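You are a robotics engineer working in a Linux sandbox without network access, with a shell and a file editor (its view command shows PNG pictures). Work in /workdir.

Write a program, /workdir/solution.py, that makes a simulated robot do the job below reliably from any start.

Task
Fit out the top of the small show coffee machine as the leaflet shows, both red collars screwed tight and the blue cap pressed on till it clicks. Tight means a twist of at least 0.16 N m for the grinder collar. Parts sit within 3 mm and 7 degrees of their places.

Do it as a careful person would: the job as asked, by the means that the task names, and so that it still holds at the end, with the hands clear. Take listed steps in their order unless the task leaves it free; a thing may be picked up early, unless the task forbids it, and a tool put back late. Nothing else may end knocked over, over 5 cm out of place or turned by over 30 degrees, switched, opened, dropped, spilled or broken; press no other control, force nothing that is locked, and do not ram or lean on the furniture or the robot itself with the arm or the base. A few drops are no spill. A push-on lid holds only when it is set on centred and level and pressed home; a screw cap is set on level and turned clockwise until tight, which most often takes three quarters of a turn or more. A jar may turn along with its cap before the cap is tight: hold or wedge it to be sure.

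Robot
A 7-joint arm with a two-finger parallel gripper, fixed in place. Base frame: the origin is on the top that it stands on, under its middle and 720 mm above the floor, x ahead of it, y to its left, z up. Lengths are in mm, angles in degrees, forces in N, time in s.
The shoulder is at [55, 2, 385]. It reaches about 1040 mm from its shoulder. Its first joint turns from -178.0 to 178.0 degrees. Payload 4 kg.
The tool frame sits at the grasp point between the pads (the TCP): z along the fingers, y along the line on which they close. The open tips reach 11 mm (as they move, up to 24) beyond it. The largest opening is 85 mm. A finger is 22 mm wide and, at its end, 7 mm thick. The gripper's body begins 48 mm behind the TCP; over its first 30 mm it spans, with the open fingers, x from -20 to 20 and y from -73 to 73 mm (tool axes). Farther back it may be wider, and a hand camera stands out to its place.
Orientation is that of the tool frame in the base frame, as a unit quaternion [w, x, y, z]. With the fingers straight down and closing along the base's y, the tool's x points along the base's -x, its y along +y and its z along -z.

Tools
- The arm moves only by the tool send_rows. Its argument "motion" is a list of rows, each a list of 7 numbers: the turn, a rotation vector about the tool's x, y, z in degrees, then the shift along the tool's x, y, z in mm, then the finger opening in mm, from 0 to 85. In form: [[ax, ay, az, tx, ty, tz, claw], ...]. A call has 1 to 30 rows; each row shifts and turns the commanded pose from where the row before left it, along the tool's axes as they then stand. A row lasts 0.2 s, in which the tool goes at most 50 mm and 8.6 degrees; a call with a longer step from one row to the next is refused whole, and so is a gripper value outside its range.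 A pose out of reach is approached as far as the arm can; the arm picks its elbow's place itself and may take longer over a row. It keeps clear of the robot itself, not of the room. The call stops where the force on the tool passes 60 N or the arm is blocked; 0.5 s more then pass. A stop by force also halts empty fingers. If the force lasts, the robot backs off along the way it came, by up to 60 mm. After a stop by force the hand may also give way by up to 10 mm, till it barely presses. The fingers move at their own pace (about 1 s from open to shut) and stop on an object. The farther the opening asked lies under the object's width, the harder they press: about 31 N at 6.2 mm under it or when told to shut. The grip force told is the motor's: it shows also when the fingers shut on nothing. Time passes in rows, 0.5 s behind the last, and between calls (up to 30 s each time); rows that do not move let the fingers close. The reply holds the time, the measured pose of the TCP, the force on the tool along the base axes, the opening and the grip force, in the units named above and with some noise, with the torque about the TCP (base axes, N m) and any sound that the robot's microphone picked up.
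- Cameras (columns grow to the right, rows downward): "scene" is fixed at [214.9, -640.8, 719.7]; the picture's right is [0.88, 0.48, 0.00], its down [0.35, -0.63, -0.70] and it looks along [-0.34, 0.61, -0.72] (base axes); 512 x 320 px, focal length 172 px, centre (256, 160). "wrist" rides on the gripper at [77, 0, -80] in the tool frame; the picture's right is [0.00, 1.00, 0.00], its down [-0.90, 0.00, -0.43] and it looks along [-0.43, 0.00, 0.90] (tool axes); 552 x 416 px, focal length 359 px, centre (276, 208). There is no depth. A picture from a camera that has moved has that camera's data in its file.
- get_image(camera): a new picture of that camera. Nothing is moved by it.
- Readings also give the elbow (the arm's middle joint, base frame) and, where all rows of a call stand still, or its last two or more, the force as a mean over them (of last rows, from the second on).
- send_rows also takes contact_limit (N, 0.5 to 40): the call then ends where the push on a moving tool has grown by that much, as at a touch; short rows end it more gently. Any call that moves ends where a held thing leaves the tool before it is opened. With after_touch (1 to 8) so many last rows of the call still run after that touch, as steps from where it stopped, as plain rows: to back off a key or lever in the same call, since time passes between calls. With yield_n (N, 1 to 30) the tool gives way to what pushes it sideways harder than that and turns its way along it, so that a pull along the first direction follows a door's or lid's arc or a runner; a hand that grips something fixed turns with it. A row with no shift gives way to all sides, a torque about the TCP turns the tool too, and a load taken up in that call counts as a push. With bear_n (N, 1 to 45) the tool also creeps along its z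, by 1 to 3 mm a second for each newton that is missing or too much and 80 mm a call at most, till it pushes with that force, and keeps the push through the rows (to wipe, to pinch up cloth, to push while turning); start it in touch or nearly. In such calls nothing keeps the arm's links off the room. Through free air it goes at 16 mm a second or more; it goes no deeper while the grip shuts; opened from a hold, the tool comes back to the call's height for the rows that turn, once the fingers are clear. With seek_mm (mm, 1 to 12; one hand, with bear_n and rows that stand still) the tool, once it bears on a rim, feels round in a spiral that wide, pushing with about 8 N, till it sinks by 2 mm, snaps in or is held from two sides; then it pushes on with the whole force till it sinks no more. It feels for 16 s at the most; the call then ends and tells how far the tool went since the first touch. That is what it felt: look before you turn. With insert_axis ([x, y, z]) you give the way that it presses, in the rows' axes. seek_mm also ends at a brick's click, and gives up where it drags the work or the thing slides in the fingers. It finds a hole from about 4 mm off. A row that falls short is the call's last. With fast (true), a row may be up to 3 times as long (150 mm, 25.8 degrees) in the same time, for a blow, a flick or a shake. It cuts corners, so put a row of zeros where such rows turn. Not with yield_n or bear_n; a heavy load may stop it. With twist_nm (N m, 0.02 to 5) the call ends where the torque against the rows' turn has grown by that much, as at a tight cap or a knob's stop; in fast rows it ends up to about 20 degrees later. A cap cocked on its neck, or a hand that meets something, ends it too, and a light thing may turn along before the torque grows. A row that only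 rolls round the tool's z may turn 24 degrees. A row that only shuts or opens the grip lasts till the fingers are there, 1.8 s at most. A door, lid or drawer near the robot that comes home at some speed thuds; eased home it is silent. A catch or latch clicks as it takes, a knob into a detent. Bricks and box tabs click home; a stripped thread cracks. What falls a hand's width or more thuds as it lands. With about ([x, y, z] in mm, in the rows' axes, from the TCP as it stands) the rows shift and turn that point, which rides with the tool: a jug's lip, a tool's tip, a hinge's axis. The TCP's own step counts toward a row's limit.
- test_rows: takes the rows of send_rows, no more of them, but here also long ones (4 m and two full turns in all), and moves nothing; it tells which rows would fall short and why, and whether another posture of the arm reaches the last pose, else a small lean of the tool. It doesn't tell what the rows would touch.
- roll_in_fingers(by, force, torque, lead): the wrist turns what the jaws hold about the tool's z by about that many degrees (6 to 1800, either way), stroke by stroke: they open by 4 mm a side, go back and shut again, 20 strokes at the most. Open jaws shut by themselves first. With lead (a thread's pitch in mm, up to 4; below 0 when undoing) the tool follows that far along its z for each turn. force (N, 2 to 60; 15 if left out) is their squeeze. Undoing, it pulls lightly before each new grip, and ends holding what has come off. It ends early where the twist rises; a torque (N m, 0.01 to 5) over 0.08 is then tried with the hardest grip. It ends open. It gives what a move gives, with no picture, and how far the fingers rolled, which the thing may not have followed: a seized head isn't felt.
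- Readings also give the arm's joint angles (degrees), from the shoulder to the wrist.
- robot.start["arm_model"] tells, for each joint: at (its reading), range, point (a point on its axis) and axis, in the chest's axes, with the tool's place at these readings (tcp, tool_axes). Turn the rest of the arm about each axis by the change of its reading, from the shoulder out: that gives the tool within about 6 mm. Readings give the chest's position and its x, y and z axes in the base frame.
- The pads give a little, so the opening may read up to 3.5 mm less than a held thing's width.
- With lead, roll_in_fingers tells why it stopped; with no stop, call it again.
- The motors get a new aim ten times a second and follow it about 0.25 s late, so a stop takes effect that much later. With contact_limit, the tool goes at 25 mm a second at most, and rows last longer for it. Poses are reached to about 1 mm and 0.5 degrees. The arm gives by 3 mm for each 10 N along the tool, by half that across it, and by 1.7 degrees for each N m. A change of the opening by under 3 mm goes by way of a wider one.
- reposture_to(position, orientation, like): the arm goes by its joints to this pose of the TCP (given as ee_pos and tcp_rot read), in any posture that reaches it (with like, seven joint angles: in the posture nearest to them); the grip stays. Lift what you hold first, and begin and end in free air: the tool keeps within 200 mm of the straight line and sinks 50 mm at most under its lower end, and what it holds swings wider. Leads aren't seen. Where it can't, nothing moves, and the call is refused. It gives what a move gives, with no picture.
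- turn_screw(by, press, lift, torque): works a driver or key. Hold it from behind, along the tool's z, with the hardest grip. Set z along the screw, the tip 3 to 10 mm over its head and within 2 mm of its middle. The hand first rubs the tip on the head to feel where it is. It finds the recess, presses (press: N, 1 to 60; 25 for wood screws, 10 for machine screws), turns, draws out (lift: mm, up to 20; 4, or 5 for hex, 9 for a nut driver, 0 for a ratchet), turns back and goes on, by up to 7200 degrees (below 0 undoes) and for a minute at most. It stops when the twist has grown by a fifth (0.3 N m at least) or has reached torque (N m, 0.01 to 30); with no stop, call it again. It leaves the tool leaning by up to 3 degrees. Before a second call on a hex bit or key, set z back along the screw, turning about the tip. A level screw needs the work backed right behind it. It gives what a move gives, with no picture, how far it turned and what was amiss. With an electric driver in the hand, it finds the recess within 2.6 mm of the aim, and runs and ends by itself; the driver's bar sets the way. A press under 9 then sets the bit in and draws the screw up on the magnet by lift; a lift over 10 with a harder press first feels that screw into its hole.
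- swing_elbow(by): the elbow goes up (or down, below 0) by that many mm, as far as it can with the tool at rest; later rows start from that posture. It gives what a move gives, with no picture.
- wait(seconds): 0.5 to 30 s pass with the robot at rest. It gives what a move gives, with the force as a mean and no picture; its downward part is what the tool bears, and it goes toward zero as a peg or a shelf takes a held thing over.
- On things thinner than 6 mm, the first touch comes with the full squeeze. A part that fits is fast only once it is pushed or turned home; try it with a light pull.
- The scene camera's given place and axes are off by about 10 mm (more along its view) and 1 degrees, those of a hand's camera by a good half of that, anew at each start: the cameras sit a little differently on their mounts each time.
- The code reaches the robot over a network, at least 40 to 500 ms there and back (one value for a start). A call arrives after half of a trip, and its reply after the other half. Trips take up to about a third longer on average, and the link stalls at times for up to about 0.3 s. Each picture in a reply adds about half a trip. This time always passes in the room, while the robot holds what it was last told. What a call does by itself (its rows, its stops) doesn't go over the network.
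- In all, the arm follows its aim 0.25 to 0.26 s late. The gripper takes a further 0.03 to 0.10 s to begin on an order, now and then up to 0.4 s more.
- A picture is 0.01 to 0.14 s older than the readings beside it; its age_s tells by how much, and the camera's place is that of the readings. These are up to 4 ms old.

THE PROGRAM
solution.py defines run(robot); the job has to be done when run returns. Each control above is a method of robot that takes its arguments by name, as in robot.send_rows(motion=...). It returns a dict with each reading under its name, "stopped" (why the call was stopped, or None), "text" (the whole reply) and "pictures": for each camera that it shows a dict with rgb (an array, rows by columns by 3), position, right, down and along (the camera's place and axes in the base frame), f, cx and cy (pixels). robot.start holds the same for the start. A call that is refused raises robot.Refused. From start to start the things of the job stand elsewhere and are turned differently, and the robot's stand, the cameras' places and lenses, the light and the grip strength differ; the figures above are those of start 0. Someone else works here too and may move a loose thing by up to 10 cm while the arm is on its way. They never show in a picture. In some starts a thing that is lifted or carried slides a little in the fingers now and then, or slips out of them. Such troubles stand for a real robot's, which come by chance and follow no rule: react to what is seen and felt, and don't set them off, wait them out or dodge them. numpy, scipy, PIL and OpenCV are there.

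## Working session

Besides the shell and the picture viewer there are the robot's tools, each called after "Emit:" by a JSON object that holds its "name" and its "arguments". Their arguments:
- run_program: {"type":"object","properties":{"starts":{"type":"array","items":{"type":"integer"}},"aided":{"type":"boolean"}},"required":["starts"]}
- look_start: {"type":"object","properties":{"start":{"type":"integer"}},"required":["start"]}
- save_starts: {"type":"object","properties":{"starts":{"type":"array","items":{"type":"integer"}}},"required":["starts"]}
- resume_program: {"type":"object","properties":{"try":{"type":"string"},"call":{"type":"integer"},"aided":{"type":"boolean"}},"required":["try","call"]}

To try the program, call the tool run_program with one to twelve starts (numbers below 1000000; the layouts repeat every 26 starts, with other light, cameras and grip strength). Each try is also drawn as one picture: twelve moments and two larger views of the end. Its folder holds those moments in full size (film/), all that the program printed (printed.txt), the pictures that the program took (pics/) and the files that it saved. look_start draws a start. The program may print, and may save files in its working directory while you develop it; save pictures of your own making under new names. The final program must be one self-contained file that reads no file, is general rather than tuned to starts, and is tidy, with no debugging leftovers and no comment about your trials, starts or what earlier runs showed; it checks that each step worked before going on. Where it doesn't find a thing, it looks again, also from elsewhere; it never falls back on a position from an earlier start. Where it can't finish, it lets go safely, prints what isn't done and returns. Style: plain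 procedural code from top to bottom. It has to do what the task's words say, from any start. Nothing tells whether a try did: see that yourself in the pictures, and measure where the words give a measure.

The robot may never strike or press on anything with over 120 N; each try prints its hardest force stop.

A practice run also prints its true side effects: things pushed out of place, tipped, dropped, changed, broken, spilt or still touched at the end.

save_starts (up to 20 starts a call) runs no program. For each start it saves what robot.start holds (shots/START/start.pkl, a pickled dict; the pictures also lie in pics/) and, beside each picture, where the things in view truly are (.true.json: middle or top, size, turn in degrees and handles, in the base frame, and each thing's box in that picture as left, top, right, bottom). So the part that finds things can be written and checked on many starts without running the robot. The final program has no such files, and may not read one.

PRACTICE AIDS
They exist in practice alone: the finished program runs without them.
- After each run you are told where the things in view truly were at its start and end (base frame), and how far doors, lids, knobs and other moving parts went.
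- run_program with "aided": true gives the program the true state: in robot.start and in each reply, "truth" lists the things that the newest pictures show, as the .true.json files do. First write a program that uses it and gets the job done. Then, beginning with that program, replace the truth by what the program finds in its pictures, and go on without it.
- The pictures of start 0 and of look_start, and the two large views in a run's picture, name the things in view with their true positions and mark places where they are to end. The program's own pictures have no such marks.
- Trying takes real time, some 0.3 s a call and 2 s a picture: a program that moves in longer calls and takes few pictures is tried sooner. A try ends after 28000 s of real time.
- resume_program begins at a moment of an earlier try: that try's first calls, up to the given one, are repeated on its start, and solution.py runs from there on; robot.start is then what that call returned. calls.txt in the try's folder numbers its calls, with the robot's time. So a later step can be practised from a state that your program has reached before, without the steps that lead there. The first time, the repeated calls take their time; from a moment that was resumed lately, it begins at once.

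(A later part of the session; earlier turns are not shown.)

```bash
cd /workdir && cat src/e_find.py
```

```text
# ---------------------------------------------------------------- finding the machine

def read_labels(view):
    """The middles of the words HOUSE and DECAF on the machine's top, or None."""
    eye = camera(view)
    middle = eye[:3, 3] + eye[:3, 2] * (LABELS[0, 2] - eye[2, 3]) / eye[2, 2]
    points = level_grid(middle, [0.75 * length(middle - eye[:3, 3])] * 2, 0.5)
    flat = from_above(view, view["rgb"], points)
    ink = cv2.morphologyEx(flat[..., 0], cv2.MORPH_TOPHAT, np.ones((25, 25)))
    bright = (ink > np.maximum(25, 0.3 * flat[..., 0])).astype(np.uint8)
    _, blobs, sizes, _ = cv2.connectedComponentsWithStats(cv2.dilate(bright, disc(11)))
    words = []
    for blob in np.flatnonzero((sizes[:, 4] > 2200) & (sizes[:, 4] < 5000)):
        inside = blobs == blob
        weights = np.clip(2 * ink[inside] / np.percentile(ink[inside], 95) - 0.5, 0, 1)
        narrow, long = np.sqrt(np.linalg.eigvalsh(np.cov(points[inside][:, :2].T, aweights=weights)))
        red, _, blue = np.average(flat[inside], 0, weights)
        if 2.3 < narrow < 4.3 and 12.5 < long < 15.5:
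            words.append((np.average(points[inside], 0, weights), blue / red))
    pairs = [(abs(length(white - orange) - length(LABELS[0] - LABELS[1])), white, orange)
             for white, white_tint in words for orange, orange_tint in words if orange_tint < 0.75 * white_tint]
    misfit, *pair = min(pairs, key=lambda entry: entry[0], default=[np.inf])
    return np.array(pair) if misfit < 12 else None


def machine_at(labels):
    across, drawn = labels[1] - labels[0], LABELS[1] - LABELS[0]
    yaw = np.degrees(np.arctan2(across[1], across[0]) - np.arctan2(drawn[1], drawn[0]))
    return shift(*labels.mean(0)) @ turn(z=yaw) @ shift(*-LABELS.mean(0))


def calibrate(views):
    """Finds the machine's pose together with how the camera sits on its mount."""
    readings = [(view, read_labels(view)) for view in views]
    marks = [(view, pixels(view, labels)) for view, labels in readings if labels is not None]
    if len(marks) < 4:
        return False
    mount, machine = state["mount_error"], state["machine"]

    def label_misfit(x):
        state["mount_error"] = mount @ shift(*x[:3]) @ turn(*x[3:6])
        state["machine"] = machine @ shift(*x[6:8]) @ turn(z=x[8])
        return np.ravel([pixels(view, carried(state["machine"], LABELS)) - seen for view, seen in marks])

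    change = least_squares(label_misfit, np.zeros(9), loss="soft_l1", f_scale=0.3).x
    label_misfit(change)
    traces = [trace_edges(view, FITTINGS, state["machine"], 1.2) for view in views]
    change = least_squares(lambda x: np.r_[np.tile(label_misfit(x), 50), edge_misfit(views, traces, state["machine"])],
                           change, loss="cauchy", f_scale=0.4).x
    return np.median(np.abs(label_misfit(change))) < 0.5


def find_machine():
    for x, y in ((300, 30), (300, 180), (300, -120), (420, 30), (300, 330), (360, -270)):
        labels = read_labels(take_view()) if reposture(viewpoint((x, y, TOP), 400, 0, 10)) else None
        if labels is not None:
            break
    else:
        raise RuntimeError("the coffee machine was not found")
    state["machine"] = machine_at(labels)
    views = [take_view()]
    for farther in (0, 40, 80):
        for back, far, heading, lean in ((0, 270, -110, 0), (0, 230, -70, 10), (50, 200, 0, -10),
                                         (0, 190, 0, 8), (0, 230, 70, 5), (0, 270, 110, 0)):
            path = route(viewpoint(labels.mean(0) - [back, 0, 0], far + farther, heading, lean))
            if path:
                travel(path)
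                views.append(take_view())
        calibrate(views)
        if calibrate(views):
            return
    raise RuntimeError("the machine's top could not be measured")


# ---------------------------------------------------------------- finding the parts

def middle_of(kind, pose):
    return carried(pose, [0, 0, HEIGHTS[kind] / 2])


def views_of(place, views):
    def shows(view):
        column, row = pixels(view, place)
        return -20 < column < view["rgb"].shape[1] + 20 and -20 < row < view["rgb"].shape[0] + 20
    return [view for view in views if shows(view)]


def edge_layer(views, cells):
    """The edges on which the views agree at the height of a level grid."""
    total, count = 0, 0.3
    for view in views:
        seen = from_above(view, open_pixels(view, cells[0, 0, 2]), cells)
        zoom = view["lens"][0, 0] / abs(camera(view)[2, 3] - cells[0, 0, 2])
        flat = from_above(view, cv2.GaussianBlur(view["rgb"], (0, 0), 0.7 * zoom), cells)
        seen = cv2.erode(seen, np.ones((3, 3))).astype(np.float32)
        total, count = total + seen * edge_field(flat), count + seen
    return total / count


def rail_proposals(views, cells):
    """The likeliest poses of the rail, standing or lying: its black feet show as two dark spots."""
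    total, count = 0, 0.1
    for view in views:
        seen = from_above(view, open_pixels(view, cells[0, 0, 2] + 8), cells + [0, 0, 8])
        shade = from_above(view, np.log(view["rgb"].max(2) + 10), cells + [0, 0, 8])
        total, count = total + seen * cv2.morphologyEx(shade, cv2.MORPH_BLACKHAT, disc(21)), count + seen
    dark = cv2.GaussianBlur(total / count, (0, 0), 4) - cv2.GaussianBlur(total / count, (0, 0), 9)
    spots = peaks_of(dark, cells, 15, 0.15)
    spots = spots[distance(solid_things() + state["clutter"], spots + [0, 0, 8]) > 4]
    frames = [shift(*(a + b) / 2) @ turn(z=np.degrees(np.arctan2(*(a - b)[1::-1])))
              for index, a in enumerate(spots) for b in spots[:index] if abs(length(a - b) - 2 * RAIL_END) < 10]
    return [frame @ shift(z=height) @ turn(x=tilt) @ shift(z=-8)
            for frame in frames[:2] for tilt, height in ((0, 8), (101, 13.7), (-101, 13.7))]


def peaks_of(score, cells, apart, least):
    peaks = (score == cv2.dilate(score, disc(apart))) & (score > least)
    return cells[peaks][np.argsort(-score[peaks])]


def proposals(kind, tilt, views, cells, layers):
    """The likeliest poses of a part that rests at a tilt anywhere on a grid; layers keeps the edge maps."""
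    if kind == "rail":
        return rail_proposals(views, cells)
    (rows, columns), rests = cells.shape[:2], rest_poses(kind, [tilt])
    best, choice = np.zeros((rows, columns), np.float32), np.zeros((rows, columns), int)
    for index, rest in enumerate(rests):
        points, directions = outline(SHAPES[kind], carried(inverse(rest), [0, 0, 500]), max(4, RADII[kind] / 7))
        directions = (directions @ rest[:3, :3].T)[:, :2]
        sums, totals = np.zeros((2, rows, columns), np.float32), np.full((2, 1, 1), 0.01, np.float32)
        for (x, y, z), (dx, dy), group in zip(carried(rest, points), directions, crosswise(kind, directions)):
            level, row, column = 4 * round(z / 4), 70 + round(x / 2), 70 + round(y / 2)
            if level not in layers:
                layer = np.pad(edge_layer(views, cells + [0, 0, level]), 70)
                layers[level] = np.stack([layer.real, layer.imag])
            window = layers[level][:, row:row + rows, column:column + columns]
            sums[group] += cv2.addWeighted(window[0], dx * dx - dy * dy, window[1], -2 * dx * dy, 0)
            totals[group] += dx * dx + dy * dy
        score = (sums / totals).min(0)
        choice[score > best] = index
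        best = np.maximum(best, score)
    peaks = (best == cv2.dilate(best, np.ones((15, 15)))) & (best > 0.08)
    order = np.argsort(-best[peaks] * np.where(distance(state["clutter"], cells[peaks] + [0, 0, 20]) < 0, 0.4, 1))
    poses = [shift(*cell) @ rests[index] for cell, index in zip(cells[peaks][order[:60]], choice[peaks][order])]
    return [pose for pose in poses if has_room(kind, pose)][:8]


def rims(kind):
    return RIMS.get(kind, [(RADII[kind], 0), (RADII[kind], HEIGHTS[kind])])


def resting(kind, pose):
    """A turned part, shifted so that it touches a level surface with its middle over the origin."""
    half, upright = HEIGHTS[kind] / 2, pose[2, 2]
    height = max((half - z) * upright + radius * length(pose[2, :2]) for radius, z in rims(kind))
    return shift(z=height) @ pose @ shift(z=-half)


def rest_poses(kind, tilts):
    poses = []
    for tilt in tilts:
        step = 3 if kind in LONG_PARTS else 9 if tilt % 180 else 180
        poses += [resting(kind, turn(z=yaw) @ turn(x=tilt)) for yaw in range(0, 360 if tilt % 180 else 180, step)]
    return poses


def body_points(kind, pose, step=12):
    return carried(pose, np.vstack([skin(solid, step) for solid in BODIES[kind]]))


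def bodies(parts):
    return [solid for part in parts for solid in placed(BODIES[part["kind"]], part["pose"])]


def measured(kind, pose, views):
    """The part near pose as the views show it; its mark is over 1 where they bear it out."""
    views = views_of(middle_of(kind, pose), views)
    if not views:
        return {"kind": kind, "pose": pose, "mark": 0, "looks": 0}
    tilted = abs(pose[2, 2]) < 0.999 and kind != "rail"
    freedom = (5, 5, 2, 3, 3, 4) if tilted else (5, 5, 0, 0, 0, 4 * (kind in LONG_PARTS))
    level = np.c_[pose[:3, 0], np.cross([0, 0, 1], pose[:3, 0])]
    others = [shift(*side * level @ guess) @ pose for guess in SECOND_GUESSES.get(kind, []) for side in (-1, 1)]
    pose = best_fit(kind, [pose] + others, views, freedom, shift(*middle_of(kind, pose)))
    mark, looks, coloured = judge(kind, pose, views)
    return {"kind": kind, "pose": pose, "mark": coloured * mark / PASS_MARKS[kind], "looks": looks}


def wrong_way_up(part, views):
    """Whether shading belies the pose of a collar or cap on end: only its open end is dark within the rim."""
    kind, upright = part["kind"], part["pose"][2, 2]
    if kind not in PROUD or abs(upright) < 0.98:
        return False
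    top = middle_of(kind, part["pose"]) + [0, 0, HEIGHTS[kind] / 2 - 0.5]
    circles = [(shades(view, top, RADII[kind] - 7), shades(view, top, RADII[kind] - 2.5)) for view in views]
    ratios = [np.percentile(inner, 25) / np.median(rim) for inner, rim in circles if min(len(inner), len(rim)) > 30]
    return bool(ratios) and (np.median(ratios) < 0.77) == (upright > 0)


def missing(kind):
    known = state["loose"] + state["fitted"] + [state["held"]] * bool(state["held"])
    return sum(step[0] == kind for step in STEPS) - sum(part["kind"] == kind for part in known)


def search(views, cells, trusted):
    """Looks over a grid for missing parts that stand upright or are large; a trusted mark needs no closer look."""
    layers = {}
    for kind in PASS_MARKS:
        for tilt in AT_REST[kind] if RADII[kind] > 50 else [0]:
            poses = proposals(kind, tilt, views, cells, layers) if missing(kind) else []
            for part in sorted((measured(kind, pose, views) for pose in poses), key=lambda part: -part["mark"]):
                if missing(kind) and part["mark"] > 1 and part["looks"] > 0.15 and has_room(kind, part["pose"]):
                    doubtful = part["looks"] < 1.5 or part["mark"] < trusted or wrong_way_up(part, views)
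                    state["loose"].append(dict(part, doubtful=doubtful))


def solid_things():
    necks = [dict(neck, inner=-np.inf) for neck in FITTINGS[:3]]
    return placed(MACHINE[:3] + necks, state["machine"]) + STAND + bodies(state["loose"] + state["fitted"])


def has_room(kind, pose):
    """Whether a part could be at pose without being inside something known."""
    apart = all(length(middle_of(kind, pose) - middle_of(other["kind"], other["pose"])) > 33
                for other in state["loose"] + state["fitted"])
    return apart and distance(solid_things(), body_points(kind, pose)).min() > -6


def disc(width):
    return cv2.getStructuringElement(cv2.MORPH_ELLIPSE, (width, width))


def map_table(views):
    """Notes where the table is bare, and takes each large patterned thing on it for a tall obstacle."""
    cells = level_grid(*TABLE, 2.0)
    bare, busy, calm = np.zeros((3, *cells.shape[:2]), np.uint8)
    for view in views:
        seen = open_pixels(view, 0).copy()
        for part in state["loose"]:
            paint_hull(seen, view, body_points(part["kind"], part["pose"]), 0)
        seen = cv2.erode(seen, disc(9))
        light = (view["rgb"] > 0.6 * state["white"]).all(2)
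        seen, light, sharp = (from_above(view, seen * mask, cells) for mask in (True, light, abs(view["edges"]) > 0.45))
        busy |= cv2.blur(100 * sharp, (25, 25)) > 30
        plain = 1 - cv2.morphologyEx(sharp | (1 - seen), cv2.MORPH_CLOSE, disc(25))
        calm |= plain
        bare |= plain & light
    bare[distance(bodies(state["loose"]), cells + [0, 0, 20]) < 40] = 1
    calm[distance(placed(MACHINE, state["machine"]) + STAND, cells + [0, 0, 80]) < 40] = 1
    _, areas, sizes, _ = cv2.connectedComponentsWithStats(bare)
    bare &= sizes[areas, 4] > 20000
    corners = cells[bare > 0] if bare.any() else cells.reshape(-1, 3)
    state["table"] = box(*np.c_[corners.min(0), corners.max(0)][:2], (-1000, 1000))
    state["bare"] = cells[::10, ::10], 2 * cv2.distanceTransform(bare, cv2.DIST_L2, 5)[::10, ::10]
    clutter = cv2.morphologyEx(busy & (1 - calm) & (1 - bare), cv2.MORPH_OPEN, disc(33))
    _, patches, sizes, _ = cv2.connectedComponentsWithStats(cv2.morphologyEx(clutter, cv2.MORPH_CLOSE, disc(41)))
    state["clutter"] = []
    for patch in np.flatnonzero(sizes[:, 4] > 2200)[1:]:
        # The one very large thing is the leaflet's board, which leans toward the wall.
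        lean = 30 * (sizes[patch, 4] > 14000)
        depth = 2 * cv2.distanceTransform(np.uint8(patches == patch), cv2.DIST_L2, 5)
        spots, radii = cells[depth > 16], depth[depth > 16]
        while len(spots):
            spot, radius = spots[radii.argmax()], radii.max()
            state["clutter"].append(tube(0, 240 + 3 * lean, radius + 4,
                                         frame=shift(*spot) @ shift(radius) @ turn(y=-lean) @ shift(-radius)))
            uncovered = length(spots - spot) + radii > radius + 14
            spots, radii = spots[uncovered], radii[uncovered]


def odd_places(views, cells):
    """The spots of a level grid that stand out most from their surroundings where nothing known accounts for it."""
    height = cells[0, 0, 2]
    known = bodies(state["fitted"]) + placed(FITTINGS[:3], state["machine"]) if height else state["clutter"]
    total, count = 0, 0.5
    for view in views:
        seen = cv2.erode(open_pixels(view, height), disc(5))
        for solid in known + bodies(state["loose"]):
            paint_hull(seen, view, skin(dict(solid, outer=solid["outer"] + 10), 25), 0)
        seen = (from_above(view, np.float32(seen), cells) * (distance([state["table"]], cells) < -4))[..., None]
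        tints = from_above(view, np.log(view["rgb"] + 10) @ np.float32([[0, -4, 4], [1, 0, -4], [0, 4, 0]]), cells)
        near, far = (cv2.GaussianBlur(np.dstack([tints * seen, seen + 1e-6]), (0, 0), width) for width in (3, 16))
        total, count = total + seen * (near / near[..., 3:] - far / far[..., 3:]), count + seen
    contrast = cv2.GaussianBlur(total / count, (0, 0), 6)
    xx, yy, xy = (cv2.Sobel(contrast, -1, *orders, scale=50) for orders in ((2, 0), (0, 2), (1, 1)))
    oddness = np.sqrt(np.maximum(xx * yy - xy * xy - 0.1 * (xx - yy) ** 2, 0).sum(2))
    return peaks_of(oddness, cells, 45, 0.25)


def likely_poses(kind, tilts, place, views):
    """The poses of a part near a place on a level surface whose outlines fall best on the edges in some views."""
    if kind == "rail":
        return rail_proposals(views, level_grid(place, (260, 260), 2.0))
    offsets = level_grid(place, (42, 42), 2.5).reshape(-1, 1, 3)
    taken = distance(solid_things(), offsets[:, 0] + [0, 0, 10]) < 10
    fields = [np.dstack([view["edges"].real, view["edges"].imag]) * open_pixels(view, place[2] + 20)[..., None]
              for view in views]
    finds = []
    for rest in rest_poses(kind, tilts):
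        score = -9.0 * taken
        for view, field in zip(views, fields):
            eye = carried(inverse(shift(*place) @ rest), camera(view)[:3, 3])
            points, directions = outline(SHAPES[kind], eye, max(5, RADII[kind] / 6))
            here, ahead = (pixels(view, place + carried(rest, points + step * directions)) for step in (0, 1))
            along = (ahead - here) / (length(ahead - here)[:, None] + 1e-9)
            edges = sample(field, pixels(view, offsets + carried(rest, points))) @ [1, 1j]
            agreement, groups = -(edges * (along @ [1, -1j]) ** 2).real, np.eye(2)[crosswise(kind, along)]
            score = score + (agreement @ groups / (groups.sum(0) + 1)).min(1)
        finds.append((score.max(), shift(*offsets[score.argmax(), 0]) @ rest))
    return [pose for _, pose in sorted(finds, key=lambda find: -find[0])[:12]]


def forget(part):
    state["loose"] = [other for other in state["loose"] if other is not part]


def still_there(part, views):
    """Whether the last of some views shows a part; if so it is measured anew in all of them."""
    seen = measured(part["kind"], part["pose"], views)
    there = seen["mark"] > 0.75 and judge(part["kind"], seen["pose"], views[-1:])[0] > 0.7 * PASS_MARKS[part["kind"]]
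    if there:
        part.update(seen)
    return there


def identify(place, views):
    """The missing part that some views show best near a place, in whatever way it may lie there; or None."""
    best, least = None, 0.9
    for tilts, doubt in ((AT_REST, 0), (ANY_TILT, 0.3)):
        for kind in filter(missing, PASS_MARKS) if views and least < 1.45 else ():
            for pose in likely_poses(kind, tilts[kind], place, views):
                part = measured(kind, pose, views)
                merit = part["mark"] - doubt - 0.4 * wrong_way_up(part, views)
                if merit > least and part["looks"] > 0.7 and has_room(kind, part["pose"]):
                    best, least = part, merit
            # A small part's outline may also fit a detail of a large one.
            if least > 1.15 and RADII[best["kind"]] > 50:
                return best
    return best


def examine(place, expected=None):
    """Takes a close look at a place; tells whether a missing part is there."""
    views = look_twice(place + [0, 0, 20], 300)
    part = identify(place, views)
    if expected and not part and still_there(expected, views):
        part = dict(expected, doubtful=False)
    state["loose"] += [part] * bool(part)
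    return bool(part)


def explore(views, cells, trusted=np.inf):
    """Searches a grid, and examines doubtful finds and odd spots."""
    for _ in range(2):
        search(views, cells, trusted)
        checks = []
        for part in [part for part in state["loose"] if part.get("doubtful")]:
            forget(part)
            checks.append(examine(np.r_[middle_of(part["kind"], part["pose"])[:2], cells[0, 0, 2]], part))
        if all(checks):
            break
    for place in odd_places(views, cells)[:4]:
        if any(map(missing, PASS_MARKS)):
            examine(place)


def forget_absent(views):
    for part in state["loose"]:
        seen = measured(part["kind"], part["pose"], views)
        if seen["looks"] > 0.8 and seen["mark"] < 0.55:
            forget(part)


def look_over(middle, half):
    """Looks afresh at the loose parts on a level patch."""
    views = look_twice(middle, 220 + half)
    if views:
        forget_absent(views)
        explore(views, level_grid(middle, (half, half), 2.0))


def survey():
    """Finds the loose parts: beside and in front of the machine, and if need be close by it and on its top."""
    y = state["machine"][1, 3]
    spots = [(130, y + 270), (170, 620), (400, 600), (380, y + 270), (560, y + 110), (560, y - 110),
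             (380, y - 270), (440, -500), (220, -500), (190, min(-230, y - 250))]
    views = [view for spot in spots for view in look_at((*spot, 0), 520)]
    if not views:
        raise RuntimeError("the table could not be looked at")
    coarse, cells = level_grid((330, 50, 0), (170, 600), 8.0), level_grid(*TABLE, 2.0)
    state["white"] = np.median(np.vstack([from_above(view, view["rgb"], coarse)[
        from_above(view, open_pixels(view, 0), coarse) > 0] for view in views]), 0)
    forget_absent(views)
    map_table(views)
    search(views, cells, 1.15)
    map_table(views)
    explore(views, cells, 1.15)
    if any(map(missing, PASS_MARKS)):
        views += [view for nook in carried(state["machine"], NOOKS) for view in look_at(nook, 470)]
        explore(views, cells, 1.15)
    if any(map(missing, PASS_MARKS)):
        look_over(carried(state["machine"], [0, 0, TOP]), 150)
    map_table(views)


def find(kind):
    """The loose parts of a kind; looks where a part was lost, then all over, if one is missing."""
    place, top = state.pop("lost_at", None), carried(state["machine"], [0, 0, TOP])
    if place is not None and place[2] > TOP and length(place - top) < 280:
        look_over(top, 150)
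    if place is not None and any(map(missing, PASS_MARKS)):
        look_over(place * [1, 1, 0], 260)
    if missing(kind):
        survey()
    parts = [part for part in state["loose"] if part["kind"] == kind]
    if not parts:
        state["loose"] = []
        raise RuntimeError(f"no loose {kind} was found")
    return parts
```

```bash
cd /workdir && cat src/f_work.py
```

```text
# ---------------------------------------------------------------- choosing grips

def holds(kind):
    """The ways to hold a part: tool poses in the part's frame, each with its width and what speaks against it."""
    width, lowest, aim = GRIPS[kind]
    if kind == "hopper":
        spots = [(shift(0, side * 56.5, aim), 0) for side in (-1, 1)]
    elif kind == "rail":
        spots = [(shift(along, 0, aim) @ turn(x=roll), 0.1 * abs(along) + 0.25 * abs(roll))
                 for along in (-64, -32, 0, 32, 64) for roll in (-46, -39, -32, -24, -12, 0, 12, 24, 32, 39, 46)]
    else:
        spots = [(shift(along, 0, aim), 0.1 * abs(along)) for along in ((-30, 0, 30) if kind == "pan" else (0,))]
    ways = []
    for lean in (0, -8, 8, -16, 16, -24, 24, -33, 33, -43, 43):
        depth = min(14, (aim - lowest - 11 * abs(np.sin(np.radians(lean)))) / np.cos(np.radians(lean)))
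        grip = hand_pose((0, 0, 0), 0, lean) @ shift(z=depth - tip_reach(width))
        ways += [(spot @ grip, width, cost + 0.15 * abs(lean) + 0.003 * lean ** 2) for spot, cost in spots]
    width = RIGHTING_WIDTHS.get(kind, width)
    for spot in [shift(RAIL_END) @ turn(z=yaw) for yaw in (-90, 90)] if kind == "rail" else [np.eye(4)]:
        ways += [(spot @ hand_pose((0, 0, height), 0, side * lean) @ shift(z=depth - tip_reach(width)),
                  width, 0.4 * lean - depth)
                 for height, lean in RIGHTING.get(kind, []) for side in (-1, 1) for depth in (4, 7)]
    return [(hold, width, cost + 40 * (release_tilt(kind, hold) > LYING)) for hold, width, cost in ways]


def spins(kind):
    """The turns about its axis after which a part is the same as before."""
    return [turn(z=yaw) for yaw in range(0, 360, 180 if kind in LONG_PARTS else 10)]


def merits(poses, solids, opening):
    """How good each tool pose is to work in; minus infinity where it can't be taken."""
    fingers, rest = clearances(poses, solids, opening)
    joints = postures(poses)[0]
    slant = np.degrees(np.arccos(np.clip(-np.asarray(poses)[:, 2, 2], -1, 1)))
    strain = 0.02 * np.abs(joints[:, 6]) + 0.02 * np.abs(joints[:, 4]) + 0.2 * np.maximum(0, 45 - joints[:, 3])
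    merit = 1.5 * np.minimum(fingers, 8) + 0.7 * np.minimum(rest, 20) - strain - 0.002 * slant ** 2
    return np.where(np.minimum(fingers, rest) > 0, merit, -np.inf)


def best_first(merit, count):
    return [index for index in np.argsort(-merit)[:count] if merit[index] > -np.inf]


def release_tilt(kind, hold):
    """The tilt at which to let a part go: so near upright that it drops onto its foot, or else lying on its side."""
    lean = np.degrees(np.arccos(np.clip(-hold[2, 2], -1, 1)))
    if lean - FLATTEST < 0.75 * np.degrees(np.arctan2(rims(kind)[0][0], HEIGHTS[kind] / 2)):
        return max(0, lean - FLATTEST)
    return np.clip(lean - 48, max(AT_REST[kind][:2]), 105)


def tipped(kind, hold, tilt):
    """A held part on a level surface, tilted so that the hand comes nearer to upright."""
    axis = np.cross(hold[:3, 2], [0, 0, -1])
    return resting(kind, turn(*axis * tilt / (length(axis) + 1e-9)))


def regrip_merits(kind, frames, rest, solids):
    """How well a part that lies at rest in each of some frames can be gripped so as to stand it up."""
    tools = np.vstack([rest @ spins(kind) @ hold for hold, _, _ in holds(kind)
                       if release_tilt(kind, hold) < LYING and carried(hold, CAMERA_PLACE)[2] > 50])
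    tools = tools[np.argsort(tools[:, 2, 2] + np.abs(tools[:, 2, 1]))[:12]]
    merit = merits(np.vstack(frames[:, None] @ tools), solids, min(85, GRIPS[kind][0] + 20))
    return merit.reshape(len(frames), -1).max(1)


def plan_placing(kind, hold, width, goals, solids):
    """The one of some goals onto which the arm can best bring a held part down, suitably spun; or None."""
    opening, tilt = min(85, width + 14), release_tilt(kind, hold)
    for goal in goals:
        if goal[2, 3] < TOP / 2 or hold[2, 2] < -0.65:
            poses = goal @ spins(kind) @ tipped(kind, hold, tilt)
            merit = merits(poses @ hold, solids, opening)
            if tilt > LYING and merit.max() > -np.inf:
                later = regrip_merits(kind, goal @ spins(kind), tipped(kind, hold, max(AT_REST[kind][:2])), solids)
                merit += np.where(later > 18, later, -np.inf)
            for pose in poses[best_first(merit, 5)]:
                if climb(shift(z=HOVER) @ pose @ hold, solids, opening, body_points(kind, inverse(hold))):
                    return pose
    return None


def plan_picking(part, goals, solids):
    """A hold that serves to bring a part to one of some goals, its width, and the tool pose and opening; or None."""
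    kind, useless = part["kind"], set()
    ways = [(hold, width, part["pose"] @ spin @ hold, cost)
            for hold, width, cost in holds(kind) for spin in spins(kind)]
    snug = min(5, distance(solids, body_points(kind, part["pose"])).min() - 1)
    for slack in (20, 7):
        merit = merits([way[2] for way in ways], solids, min(85, GRIPS[kind][0] + slack)) - [way[3] for way in ways]
        ranked = (ways[index] for index in best_first(merit, len(ways)) if id(ways[index][0]) not in useless)
        for hold, width, tool, _ in islice(ranked, 80):
            way, load = np.array(line(tool, tool @ shift(z=-STANDOFF), 10, 5)), body_points(kind, inverse(hold))
            opening = min(85, width + slack)
            if (room([tool, *way], solids, opening).min() > 0 and gaps(solids, way, load).min() > snug
                    and climb(way[-1], solids, opening, load)):
                if plan_placing(kind, hold, width, goals, solids) is not None:
                    return hold, width, tool, opening
                useless.add(id(hold))
    return None


def seat_pose(kind, place):
    return state["machine"] @ shift(*place) @ turn(z=90 * (kind in LONG_PARTS))


def free_spots(part, keep_clear=()):
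    """Upright poses on bare table, the nearer ones first, that can be reached even when the machine is fitted out."""
    kind, (cells, bare) = part["kind"], state["bare"]
    solids = obstacles(part) + bodies({"kind": step[0], "pose": seat_pose(step[0], step[2])} for step in STEPS)
    yaws = range(0, 180, 30 if kind in LONG_PARTS else 180)
    poses = np.array([shift(*spot) @ turn(z=bearing(spot) + yaw)
                      for spot in cells[bare > min(RADII[kind], 90) + 35] for yaw in yaws])
    if not len(poses):
        return []
    apart = gaps([*solids, *keep_clear], poses, body_points(kind, np.eye(4), 20))
    merit = merits(poses @ min(holds(kind), key=lambda way: way[2])[0], solids, min(85, GRIPS[kind][0] + 20))
    merit += np.where(apart > 12, 0.3 * apart, -np.inf) - 0.01 * length(poses[:, :3, 3] - part["pose"][:3, 3])
    spots = []
    while merit.max() > -np.inf and len(spots) < 12 * len(yaws):
        spots.append(poses[merit.argmax()])
        merit[(length(poses[:, :3, 3] - spots[-1][:3, 3]) < 90) & (poses[:, :3, 0] @ spots[-1][:3, 0] > 0.94)] = -np.inf
    return spots


# ---------------------------------------------------------------- picking up

def lose(part):
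    forget(part)
    state["lost_at"] = middle_of(part["kind"], part["pose"])
    raise RuntimeError(f"the {part['kind']} is no longer where it was")


def check_place(part, views):
    if not still_there(part, views):
        lose(part)


def sight(part):
    """Looks at a part, if need be from several sides, and gives the view that shows it as a list."""
    for far, aside, slant in ((400, 0, 0), (280, -50, 20), (280, 50, 20)):
        views = look_at(middle_of(part["kind"], part["pose"]), far, aside, slant)
        if still_there(part, views):
            return views
    return lose(part)


def pick(part, goals):
    """Takes a part up with a grip that serves to bring it to one of some goals; tells whether there is such a grip."""
    kind, views = part["kind"], sight(part)
    plan = plan_picking(part, goals, obstacles(part))
    if not plan:
        return False
    hold, expected, tool, opening = plan
    grip, state["claw"] = inverse(part["pose"]) @ tool, opening
    go_to(tool @ shift(z=-STANDOFF))
    views = views if kind in LONG_PARTS or part["pose"][2, 2] < 0.999 else []
    for back in (35, 28):
        views.append(take_view())
        check_place(part, views)
        move(part["pose"] @ grip @ shift(z=-back), contact_limit=8)
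    tool = part["pose"] @ grip
    if not move(tool, 4, contact_limit=8) and length(state["tool"][:3, 3] - tool[:3, 3]) > 3:
        raise RuntimeError(f"the fingers met something beside the {kind}")
    if kind in LONG_PARTS:
        check_place(part, views + [take_view()])
    width = set_fingers(0)
    if abs(width - expected) > min(4, 0.85 * expected):
        set_fingers(opening)
        raise RuntimeError(f"the fingers missed the {kind}")
    x, _, z = (inverse(tool) @ state["tool"])[:3, 3]
    forget(part)
    state["held"] = dict(part, hold=hold @ shift(x, 0, z), width=width)
    move(tool @ shift(z=-STANDOFF))
    return True


def plan_dragging(part, solids):
    """The tool poses between which the shut fingertips can draw a squat part into the open, or None."""
    kind, axis = part["kind"], part["pose"][:3, 2]
    body, middle = body_points(kind, part["pose"]), middle_of(kind, part["pose"])
    tips = [hand_pose([*middle[:2], body[:, 2].max() - 6], heading, lean) @ turn(x=cant)
            for heading in range(0, 360, 8) for lean in range(-56, 57, 7) for cant in range(-36, 37, 12)]
    tools = [shift(z=np.abs(tip[2, :2]) @ [11, 7]) @ tip @ shift(z=-tip_reach(0)) for tip in tips]
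    # A part on its side would roll away, unless it is drawn along its axis.
    angles = np.degrees(np.arctan2(axis[1], axis[0])) + np.arange(0, 360, 15 if abs(axis[2]) > 0.3 else 180)
    ways = [np.array([shift(*(turn(z=angle) @ shift(far))[:2, 3]) for far in range(10, 101, 10)]) for angle in angles]
    ways = [way for way in ways if gaps(solids, way, body).min() > min(distance(solids, body).min() - 1, 5)
            and distance([state["table"]], carried(way[-1], body)).max() < -40]
    for index in best_first(merits(tools, solids, 0), 40) if HEIGHTS[kind] < 60 and RADII[kind] < 30 else ():
        tool, over = tools[index], shift(z=25) @ tools[index]
        clear = [way for way in ways if room([*way @ tool, way[-1] @ over], solids, 0).min() > 0]
        if clear and room(line(over, over @ shift(z=-60), 10, 5), solids, 0).min() > 0:
            return tool, max(clear, key=lambda way: gaps(solids, way, body).sum())[-1] @ tool
    return None


def drag_out(part):
    """Draws a part into the open; tells whether there is room for that."""
    plan = plan_dragging(part, obstacles(part))
    if plan:
        start, end = plan
        set_fingers(0)
        go_to(shift(z=25) @ start @ shift(z=-60))
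        move(shift(z=25) @ start, contact_limit=6)
        move(shift(z=-4) @ start, 1.5, contact_limit=3)
        move(end @ inverse(start) @ state["aim"], 5, contact_limit=15)
        rise(25)
        forget(part)
        look_over(carried(state["tool"], [0, 0, tip_reach(0)]) * [1, 1, 0], 130)
    return bool(plan)


def check_hold():
    """Measures how the part sits in the fingers, where it may have slid or, more rarely, pivoted."""
    held, views = state["held"], [take_view()]
    kind, pads, pose = held["kind"], state["tool"] @ shift(z=12), state["tool"] @ inverse(held["hold"])
    play = PLAY.get(kind, USUAL_PLAY)
    best = best_fit(kind, [shift(z=-slide * play[2]) @ pose for slide in (0, 0.8, 1.6)], views, play, pads)
    mark, looks, _ = judge(kind, best, views)
    # The camera looks along the rail and can't see it pivot.
    if looks and mark < 0.7 and kind != "rail":
        starts = [nudged(shift(z=-slide) @ pose, pads, (along, 0, 0, 0, pivot, 0))
                  for pivot in range(-60, 61, 12) for slide in (0, 7, 14) for along in (-5, 0, 5)]
        pivoted = best_fit(kind, starts, views, (4, 1, 5, 4, 8, 2), pads)
        best = pivoted if judge(kind, pivoted, views)[0] > max(mark + 0.15, 0.74) else best
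    held["hold"] = inverse(best) @ state["tool"]


# ---------------------------------------------------------------- putting down

def bring_over(goals):
    """Carries the held part to just above one of some goals; gives the pose in which it is to be let go."""
    held = state["held"]
    for _ in range(2):
        hold = held["hold"]
        goal = plan_placing(held["kind"], hold, held["width"], goals, obstacles())
        if goal is None:
            raise RuntimeError(f"there is no room to put the {held['kind']} down")
        go_to(shift(z=HOVER) @ goal @ hold)
        check_hold()
        if length(rotation_between(hold, held["hold"])) < 6:
            break
    return goal


def lower(goal, start):
    """Feels the held part down from a height over goal; tells how far above goal it meets something."""
    target = goal @ state["held"]["hold"]
    if move(shift(z=start) @ target, contact_limit=6):
        move(shift(z=-4) @ target, 1.5, contact_limit=6)
    return state["tool"][2, 3] - target[2, 3]


def release():
    held, state["held"] = state["held"], None
    set_fingers(min(85, held["width"] + 14))
    move(state["aim"] @ shift(z=-25), 8)
    rise(50)


def set_down(goals):
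    """Stands the held part on the table and looks how it has come to rest."""
    goal = bring_over(goals)
    lower(goal, 12)
    release()
    if not examine(goal[:3, 3] * [1, 1, 0]):
        look_over(goal[:3, 3] * [1, 1, 0], 260)


def set_aside(part, keep_clear=()):
    """Stands a part upright on a free spot; tells whether it could be gripped for that."""
    goals = free_spots(part, keep_clear)
    picked = pick(part, goals)
    if picked:
        set_down(goals)
    return picked


def clear_the_way(part):
    """Sets aside the loose parts that keep the hand from gripping or drawing a part; tells whether it moved any."""
    solids = obstacles(*state["loose"])
    grip = plan_picking(part, free_spots(part), solids)
    tools = [grip[2]] if grip else plan_dragging(part, solids) or []
    way = [pose for tool in tools for pose in line(tool @ shift(z=-STANDOFF), tool, 30, 5)]
    hand = [solid for pose in way for solid in placed(HAND_SOLIDS + finger_solids(60), pose)]
    in_the_way = [other for other in state["loose"]
                  if other is not part and distance(hand, body_points(other["kind"], other["pose"])).min() < 12]
    return any([set_aside(other, [dict(solid, outer=solid["outer"] + 25) for solid in hand]) for other in in_the_way])


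def make_reachable(part):
    """Does one thing toward getting a grip on a part: stands it elsewhere, draws it out or clears the way to it."""
    its_place = bodies([part]) if part["pose"][2, 2] > 0.99 else []
    if not (set_aside(part, its_place) or drag_out(part) or clear_the_way(part)):
        raise RuntimeError(f"there is no room to grip the {part['kind']}")


def seat(goal):
    """Feels the held part into its seat, trying all round the aim where it lands on a rim."""
    held = state["held"]
    entry, enough = SEATING[held["kind"]]
    goal = bring_over([goal])
    for far in (0, 0, 1.2, 2.4):
        for angle in np.linspace(0, 360, max(1, round(4 * far)), endpoint=False):
            height = lower(shift(*(turn(z=angle) @ shift(far))[:2, 3]) @ goal, entry + 7)
            if height < enough:
                return
            rise(max(entry + 7 - height, 5))
        if held["kind"] == "rail":
            # The camera can't tell how far the rail has slid, so its feet feel for the top beside the pins.
            rise(12)
            slide = lower(shift(*-24 * state["machine"][:2, 0]) @ goal, entry + 19)
            held["hold"] = shift(z=slide) @ held["hold"]
            rise(entry + 7)
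        else:
            rise(20)
            check_hold()
    raise RuntimeError(f"the {held['kind']} did not go into its seat")


def hand_over(pose, opening, height):
    """Brings the empty hand, fingers straight down, to a height over a fitted part."""
    poses = [hand_pose(pose[:3, 3] + [0, 0, height], heading) for heading in range(-180, 180, 10)]
    tool = poses[np.argmax(merits([shift(z=40) @ pose for pose in poses], obstacles(), opening))]
    set_fingers(opening)
    go_to(shift(z=40) @ tool)
    move(shift(z=25) @ tool)
    move(tool, 3, contact_limit=6)


def screw(degrees):
    return note(state["robot"].roll_in_fingers(by=degrees, force=30, torque=TIGHT, lead=2 if degrees > 0 else -2))


def tighten(goal):
    """Screws a collar down until the wrist feels it is tight; backs it off first if it has jammed."""
    for jammed in (False, True):
        hand_over(goal, 74, 18 + tip_reach(58))
        if jammed:
            screw(-360)
        for _ in range(5):
            if screw(1800)["stopped"]:
                break
        set_fingers(0)
        tight = any(send([[0, 0, 1, 0, 0, 0]] + [STILL] * 3)["wrist_torque"][2] > TIGHT for _ in range(25))
        set_fingers(74)
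        rise(75)
        if tight and sits_right("collar", goal, 0)[0]:
            return
    raise RuntimeError("the collar did not screw down tight")


def press_home(goal):
    """Presses the cap with the shut fingertips until it clicks."""
    hand_over(goal, 0, HEIGHTS["cap"] + tip_reach(0))
    for force in (20, 30, 42):
        send([STILL] * 8, bear_n=force)
        clicked = "snap" in state["sounds"] or "click" in state["sounds"]
        if clicked:
            break
    rise(60)
    set_fingers(60)
    if not (clicked and sits_right("cap", goal, 0)[0]):
        raise RuntimeError("the cap did not click home")


def seen_in_place(kind, goal, views, proud):
    """Whether some views show a part at goal or no more than proud above it, and its pose if they show it at all."""
    middle, starts = middle_of(kind, goal), [shift(z=height) @ goal for height in (0, 3.5, 7)]
    pose = best_fit(kind, starts, views, (2, 2, 4, 1, 1, kind in LONG_PARTS), shift(*middle))
    x, y, z = middle_of(kind, pose) - middle
    mark, _, coloured = judge(kind, pose, views)
    if mark < 0.7 * PASS_MARKS[kind] or (kind in COLOURS and not coloured):
        return False, None
    return np.hypot(x, y) < 2.5 and -3.5 < z < 2 + proud and length(rotation_between(goal, pose)) < 5, pose


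def sits_right(kind, goal, proud):
    """Looks at a fitted part, from more sides if it doesn't seem to be in its place."""
    views, verdict = [], (False, None)
    for aside in (-80, 80) if kind in LONG_PARTS else (None, -80, 80):
        views += [take_view()] if aside is None else look_at(middle_of(kind, goal), 280, aside, 25)
        verdict = seen_in_place(kind, goal, views, proud) if views else verdict
        if verdict[0]:
            break
    return verdict


def fell_into_place(kind, goal):
    """Whether a part that was lost right over its seat has dropped into it."""
    if length((state.get("lost_at", np.inf) - goal[:3, 3])[:2]) > 80:
        return False
    views = look_twice(middle_of(kind, goal), 280)
    if not (views and seen_in_place(kind, goal, views, PROUD.get(kind, 0))[0]):
        return False
    radius, height, darkest, lightest = FACES.get(kind, (1, HEIGHTS[kind], 0, np.inf))
    face = np.concatenate([shades(view, carried(goal, [0, 0, height]), radius) for view in views])
    return darkest < face.mean() < lightest


def keep_in_reach(part, goal):
    """Sets aside the other parts that the arm could no longer get at once this one is at goal."""
    for other in [other for other in state["loose"] if other is not part]:
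        solids = obstacles(other) + placed(BODIES[part["kind"]], goal)
        tools = [other["pose"] @ spin @ hold for hold, _, _ in holds(other["kind"]) for spin in spins(other["kind"])]
        now, then = (room(tools, around, GRIPS[other["kind"]][0]).max() for around in (obstacles(other), solids))
        if then < min(now - 1, 8):
            set_aside(other)


def put_on(kind, goal):
    """Fetches the loose part of a kind that lies on the side of goal, and puts it into its seat."""
    side = np.sign((goal - state["machine"])[1, 3])
    for _ in range(5):
        part = max(find(kind), key=lambda part: side * part["pose"][1, 3] + 9 * part["pose"][2, 3])
        if goal[2, 3] + HEIGHTS[kind] > SHOULDER[2]:
            keep_in_reach(part, goal)
        if pick(part, [goal]):
            state["sounds"] = ""
            seat(goal)
            release()
            return
        make_reachable(part)
    raise RuntimeError(f"no grip was found on the {kind}")


def fit(kind, goal):
    """Does one step of the leaflet, or what is left of it."""
    if not any(part["pose"] is goal for part in state["fitted"]):
        if not fell_into_place(kind, goal):
            put_on(kind, goal)
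        state.pop("lost_at", None)
        state["fitted"].append({"kind": kind, "pose": goal, "fast": kind not in PROUD})
    part = next(part for part in state["fitted"] if part["pose"] is goal)
    right, pose = sits_right(kind, goal, 0 if part["fast"] else PROUD[kind])
    if not right:
        state["fitted"] = [other for other in state["fitted"] if other is not part]
        if pose is None:
            state["lost_at"] = middle_of(kind, goal)
        else:
            state["loose"].append({"kind": kind, "pose": pose})
        raise RuntimeError(f"the {kind} does not sit in its place")
    if not part["fast"]:
        (tighten if kind == "collar" else press_home)(goal)
        part["fast"] = True


# ---------------------------------------------------------------- the job

def back_off():
    """Draws the fingers out of whatever they are at, if there is room behind the hand."""
    behind = state["aim"] @ shift(z=-40)
    here, there = room([state["aim"], behind], *setting())
    if there > min(here, 5) - 1:
        move(behind, contact_limit=10)


def persist(name, action, *arguments):
    """Tries an action until it works, each time with an empty hand; tells whether it did."""
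    troubles = []
    while len(troubles) < 9 and max(map(troubles.count, troubles), default=0) < 4:
        try:
            if troubles and "machine" in state:
                back_off()
            if state["held"]:
                set_down(free_spots(state["held"]))
            action(*arguments)
            return True
        except (RuntimeError, state["robot"].Refused) as trouble:
            print(f"{name}: {trouble}")
            troubles.append(str(trouble))
    return False


def let_go():
    """Lowers whatever is still held until it rests on something, and opens the fingers."""
    if state["held"]:
        move(shift(z=10 - state["aim"][2, 3]) @ state["aim"], contact_limit=4)
        release()


def check_all(steps):
    """Takes the hand clear of the machine, and looks whether the uncovered parts have stayed in their places."""
    views = [view for aside in (-50, 50) for view in look_at(carried(state["machine"], [0, 0, 330]), 360, aside, 15)]
    for _, kind, goal in steps:
        if kind in UNCOVERED and not (views and seen_in_place(kind, goal, views, 1)[0]):
            fit(kind, goal)


def run(robot):
    state.clear()
    state.update(robot=robot, claw=85, sounds="", mount_error=np.eye(4), held=None, loose=[], fitted=[], clutter=[])
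    note(robot.start)
    if not (persist("finding the machine", find_machine) and persist("finding the parts", survey)):
        print("Nothing is done.")
        return
    steps = [(name, kind, seat_pose(kind, place)) for kind, name, place in STEPS]
    for index, (name, kind, goal) in enumerate(steps):
        if not persist(name, fit, kind, goal):
            with suppress(RuntimeError, robot.Refused):
                let_go()
                back_off()
            print("Not done:", ", ".join(step[0] for step in steps[index:]))
            return
    print("All parts are fitted." if persist("last look", check_all, steps) else "Not done: a part has left its place.")
```

```bash
cd /workdir && cat up.py ed.py mk.sh dev/wrap.py dev/w1.py mkres.py ev.sh; ls runs | tail -30; ls dev
```

```text
from ov import *
import json,os
CAM=shift(*CAMERA_PLACE); CAM[:3,:3]=np.c_[[0,1,0],np.cross(CAMERA_AXIS,[0,1,0]),CAMERA_AXIS]
def calls(run): return sorted(int(os.path.basename(f).split('_')[0]) for f in glob.glob(f'runs/{run}/pics/*wrist.json'))
def uj(run,c): return json.load(open(f'runs/{run}/pics/{c:03d}_wrist.json'))
def uview(run,c,width=85):
    j=uj(run,c); j['rgb']=cv2.imread(f'runs/{run}/pics/{c:03d}_wrist.png')[...,::-1]; v=make_view(j,None,width); v['tool']=v['mount']@inverse(CAM); v['call']=c; return v
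def uload(run):
    state.update(mount_error=np.eye(4),held=None,loose=[],fitted=[],clutter=[]); C=calls(run)
    V=[uview(run,c) for c in C[2:19]]; state['machine']=machine_at(read_labels(V[0])); n=sum(camera(v)[2,3]-TOP<420 and read_labels(v) is not None for v in V[:7])
    calibrate(V[:n]); calibrate(V[:n]); views=V[n:n+10]; coarse=level_grid((330,50,0),(170,600),8.)
    state["white"]=np.median(np.vstack([from_above(v,v["rgb"],coarse)[from_above(v,open_pixels(v,0),coarse)>0] for v in views]),0); return views
if __name__=='__main__':
    ims=[]
    for a in sys.argv[4:]:
        r,c=a.split(':'); cs=[k for k in calls(r) if int(c.split('..')[0])<=k<=int(c.split('..')[1])] if '..' in c else map(int,c.split(','))
        ims+=[lab(cv2.resize(cv2.imread(f'runs/{r}/pics/{k:03d}_wrist.png')[...,::-1],None,fx=float(sys.argv[3]),fy=float(sys.argv[3]),interpolation=cv2.INTER_AREA),f'{r[-4:]} {k}') for k in cs]
    show(ims,sys.argv[1],int(sys.argv[2]))
def sub(f,a,b,new):
    s=open(f).read(); i=s.index(a); j=s.index(b,i) if b else len(s); open(f,'w').write(s[:i]+new+s[j:])
def rep(f,a,b):
    s=open(f).read(); assert a in s,(f,a); open(f,'w').write(s.replace(a,b))
A,B,C,D,E_,F=['/workdir/src/'+n+'.py' for n in('a_base','b_shapes','c_see','d_move','e_find','f_work')]
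#!/bin/sh
cd /workdir; cat src/*.py dev/wrap.py "$@" > solution.py; python3 -m py_compile solution.py


# ================= development logging
import pickle, time, traceback, inspect
np.set_printoptions(precision=1, suppress=True, linewidth=220)
LOG = []; VIEWS = []; CALLS = [0]; CPU0 = time.process_time()
def log(*a): LOG.append(f"[{CALLS[0]} {state['reply']['time_s']:.0f}s] " + ' '.join(str(x) for x in a))
class Proxy:
    def __init__(s, r): s.r = r; s.start = r.start; s.Refused = r.Refused
    def __getattr__(s, n):
        def f(**k):
            try: r = getattr(s.r, n)(**k)
            except s.Refused as e:
                log('REFUSED', n, str(e)[:150]); raise
            CALLS[0] += 1
            if n != 'get_image':
                o = {a: b for a, b in k.items() if a not in ('motion', 'position', 'orientation', 'like', 'insert_axis')}
                who = '/'.join(fr.function for fr in inspect.stack(0)[1:9][::-1] if fr.function not in ('g', 'send', 'follow', '<genexpr>', 'run', '<module>', '<listcomp>'))[-45:]
                LOG.append(f"   .{CALLS[0]} {r['time_s']:.0f}s {who} {n[:4]}{len(k.get('motion', []))} {o or ''} p{np.array(r['ee_pos'])} F{np.array(r['ft_force'])} tz{r['wrist_torque'][2]} w{r['width']} q{np.array(r['joint angles']).round().astype(int)} {r.get('heard') or ''} {r['stopped'] or ''}")
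                if r['stopped'] and 'contact_limit' not in k and n != 'roll_in_fingers' or 'leant' in r['text']: (print if 'leant' in r['text'] else log)('!!', [l for l in r['text'].split('\n') if 'leant' in l or 'stopped' in l])
            else: state['truth'] = r.get('truth')
            return r
        return f
def near_truth(p, far=70):
    T = [t for t in state.get('truth') or [] if length(np.array(t['centre']) - p) < far]
    return [(t['name'], t['centre'], t.get('tilt'), t.get('yaw')) for t in sorted(T, key=lambda t: length(np.array(t['centre']) - p))[:2]]
def wrap(name, after):
    f = globals()[name]
    def g(*a, **k):
        r = f(*a, **k); after(r, *a, **k); return r
    globals()[name] = g
def _view(v):
    VIEWS.append(dict(call=CALLS[0], who=[fr.function for fr in inspect.stack(0)[2:9] if fr.function != 'g'], mount=v['mount'], lens=v['lens'], tool=v['tool'], width=v['width'], truth=state.get('truth'),
                      held=state['held'] and dict(state['held']), fitted=list(state['fitted']), png=cv2.imencode('.png', v['rgb'].astype('uint8'))[1]))
wrap('take_view', _view)
wrap('find_machine', lambda r: log('machine', state['machine'][:3, 3], rotation_between(np.eye(4), state['machine']).round(2).tolist()))
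wrap('survey', lambda r: log('survey', [(p['kind'], *p['pose'][:2, 3].round().astype(int).tolist(), round(float(p['mark']), 2)) for p in state['loose']], 'missing', [k for k in PASS_MARKS if missing(k)], 'clutter', [(*c['frame'][:2, 3].astype(int).tolist(), int(c['outer'])) for c in state['clutter'] if c['frame'][0, 3] > 150]))
wrap('examine', lambda r, place, *a: log('EXAMINE', place, r and [(p['kind'], middle_of(p['kind'], p['pose']), int(np.degrees(np.arccos(np.clip(p['pose'][2, 2], -1, 1)))), round(float(p['mark']), 2)) for p in state['loose'][-1:]], near_truth(place + [0, 0, 20])))
wrap('still_there', lambda r, part, *a: log('place', r, round(float(part.get('mark', 0)), 2), part['kind'], middle_of(part['kind'], part['pose']), near_truth(middle_of(part['kind'], part['pose']))[:1]))
wrap('plan_picking', lambda r, part, *a: log('plan', part['kind'], r and (r[2][:3, 2].round(2).tolist(), 'lean', int(np.degrees(np.arccos(np.clip(-r[0][2, 2], -1, 1)))), r[3], np.ravel(clearances([r[2]], obstacles(part), r[3])))))
_run = run
def run(robot):
    try: _run(Proxy(robot))
    except Exception: print(traceback.format_exc()[-900:])
    finally:
        log('cpu', time.process_time() - CPU0)
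        open('log.txt', 'w').write('\n'.join(LOG) + '\n')
        pickle.dump(dict(views=VIEWS, state={k: v for k, v in state.items() if k not in ('robot', 'reply', 'views')}), open('views.pkl', 'wb'))
_print = print
def print(*a): log('PRINT', *a); _print(f'[{CALLS[0]}]', *a)
_ch = check_hold
def check_hold():
    h = state['held']; P = state['tool'] @ inverse(h['hold']); _ch(); r = state['tool'] @ inverse(h['hold']); m = middle_of(h['kind'], r)
    t = [t for t in near_truth(m) if h['kind'].split()[-1] in t[0]]
    log('hold', h['kind'], 'w', h['width'], 'change', m - middle_of(h['kind'], P), 'tilt', np.degrees(np.arccos([r[2, 2]])), *(('err', m - t[0][1], 'true tilt', t[0][2]) if t else ()))
wrap('sits_right', lambda r, kind, goal, *a: log('SITS', kind, r[0], r[1] is not None and (middle_of(kind, r[1]) - middle_of(kind, goal), rotation_between(goal, r[1])), [(np.array(t[1]) - middle_of(kind, goal), t[2]) for t in near_truth(middle_of(kind, goal), 25) if kind.split()[-1] in t[0]]))
wrap('set_down', lambda r, goal: log('set down', [(p['kind'], p['pose'][:2, 3], p['pose'][2, 2].round(2)) for p in state['loose'][-1:]]))
wrap('drag_out', lambda r, part: log('drag', r, [(p['kind'], p['pose'][:2, 3]) for p in [part] + state['loose'][-1:]]))
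# mkres.py run call nsteps : resume just after a slip
from ov import *
import base64,zlib
r,call,n=sys.argv[1],int(sys.argv[2]),int(sys.argv[3])
V=load(r); nf=len([v for v in V if v['call']<=call][-1]['fitted'])
ym,L=pickle.load(open('layouts.pkl','rb'))[int(r.split('start')[1])%26]
state['loose']=[dict(kind=KIND[t['name']],pose=true_pose(t)) for t in L if t['name'] in KIND]
for k,name,place in STEPS[:nf+1]: forget(max([p for p in state['loose'] if p['kind']==k],key=lambda part: np.sign(place[1]) * part["pose"][1, 3]))
S={k:state[k] for k in('mount_error','machine','white','table','bare','clutter','loose')}
open('dev/r.py','w').write(f'''
import base64,zlib
def _run(robot):
    state.clear()
    state.update(robot=robot, claw=85, sounds="", held=None, fitted=[])
    state.update(pickle.loads(zlib.decompress(base64.b64decode({base64.b64encode(zlib.compress(pickle.dumps(S)))!r}))))
    note(robot.start); state['lost_at']=state['tool'][:3,3]
    steps = [(name, kind, seat_pose(kind, place)) for kind, name, place in STEPS]
    state['fitted']=[dict(kind=k,pose=g,fast=True) for _,k,g in steps[:{nf}]]
    for name,kind,goal in steps[{nf}:{nf+n}]:
        print(name,persist(name,fit,kind,goal))
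''')
#!/bin/sh
grep -v "^   \." /workdir/runs/$1/log.txt | awk -F'[][ ]' -v a=$2 -v b=$3 '$2>=a && $2<=b' | grep -E "${4:-.}" | cut -c1-${5:-190}
031_start146
032_start136
033_start136
034_start136
035_start136
036_start132
037_start156
037_start159
037_start163
037_start164
037_start165
037_start167
037_start168
037_start173
037_start174
037_start177
037_start180
037_start181
038_start1001
038_start1002
038_start1003
038_start1004
038_start1005
038_start1006
038_start1007
038_start1008
038_start1009
038_start1010
038_start1011
038_start1012
e1.py
m1.py
m2.py
m3.py
m4.py
mlib.py
old_base.py
r.py
w1.py
wrap.py
x1.py
x2.py
x3.py
x4.py
x5.py
x6.py
x7.py
x8.py
xlib.py
```

```bash
cd /workdir && for s in 1005 1007 1010 1012 1006 1011; do echo == $s; cat runs/038_start$s/printed.txt | head -40; ls runs/038_start$s; done
```

```text
== 1005
blue cap: the cap slipped out of the fingers
blue cap: no loose cap was found
blue cap: the fingers met something beside the cap
blue cap: the fingers met something beside the cap
blue cap: the fingers met something beside the cap
blue cap: the fingers met something beside the cap
Not done: blue cap, warming pan, cup rail, house hopper, decaf hopper, house guard, decaf guard, house lid, decaf lid
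calls.txt
film
film.png
pics
printed.txt
solution.py
== 1007
house collar: the collar is no longer where it was
blue cap: the cap slipped out of the fingers
blue cap: the cap slipped out of the fingers
blue cap: the fingers met something beside the cap
blue cap: the cap is no longer where it was
blue cap: the fingers met something beside the cap
blue cap: the fingers met something beside the cap
blue cap: the fingers met something beside the cap
Not done: blue cap, warming pan, cup rail, house hopper, decaf hopper, house guard, decaf guard, house lid, decaf lid
calls.txt
film
film.png
pics
printed.txt
solution.py
== 1010
decaf burr: the burr slipped out of the fingers
decaf burr: the burr is no longer where it was
decaf burr: the burr is no longer where it was
decaf burr: the burr is no longer where it was
decaf burr: no loose burr was found
decaf burr: no loose burr was found
decaf burr: no loose burr was found
decaf burr: no loose burr was found
Not done: decaf burr, house collar, decaf collar, blue cap, warming pan, cup rail, house hopper, decaf hopper, house guard, decaf guard, house lid, decaf lid
calls.txt
film
film.png
pics
printed.txt
solution.py
== 1012
house burr: the burr slipped out of the fingers
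decaf burr: no loose burr was found
decaf burr: no loose burr was found
decaf burr: no loose burr was found
decaf burr: no loose burr was found
Not done: decaf burr, house collar, decaf collar, blue cap, warming pan, cup rail, house hopper, decaf hopper, house guard, decaf guard, house lid, decaf lid
calls.txt
film
film.png
pics
printed.txt
solution.py
== 1006
cup rail: the rail does not sit in its place
cup rail: the rail does not sit in its place
All parts are fitted.
calls.txt
film
film.png
pics
printed.txt
solution.py
== 1011
warming pan: the pan does not sit in its place
All parts are fitted.
calls.txt
film
film.png
pics
printed.txt
solution.py
```

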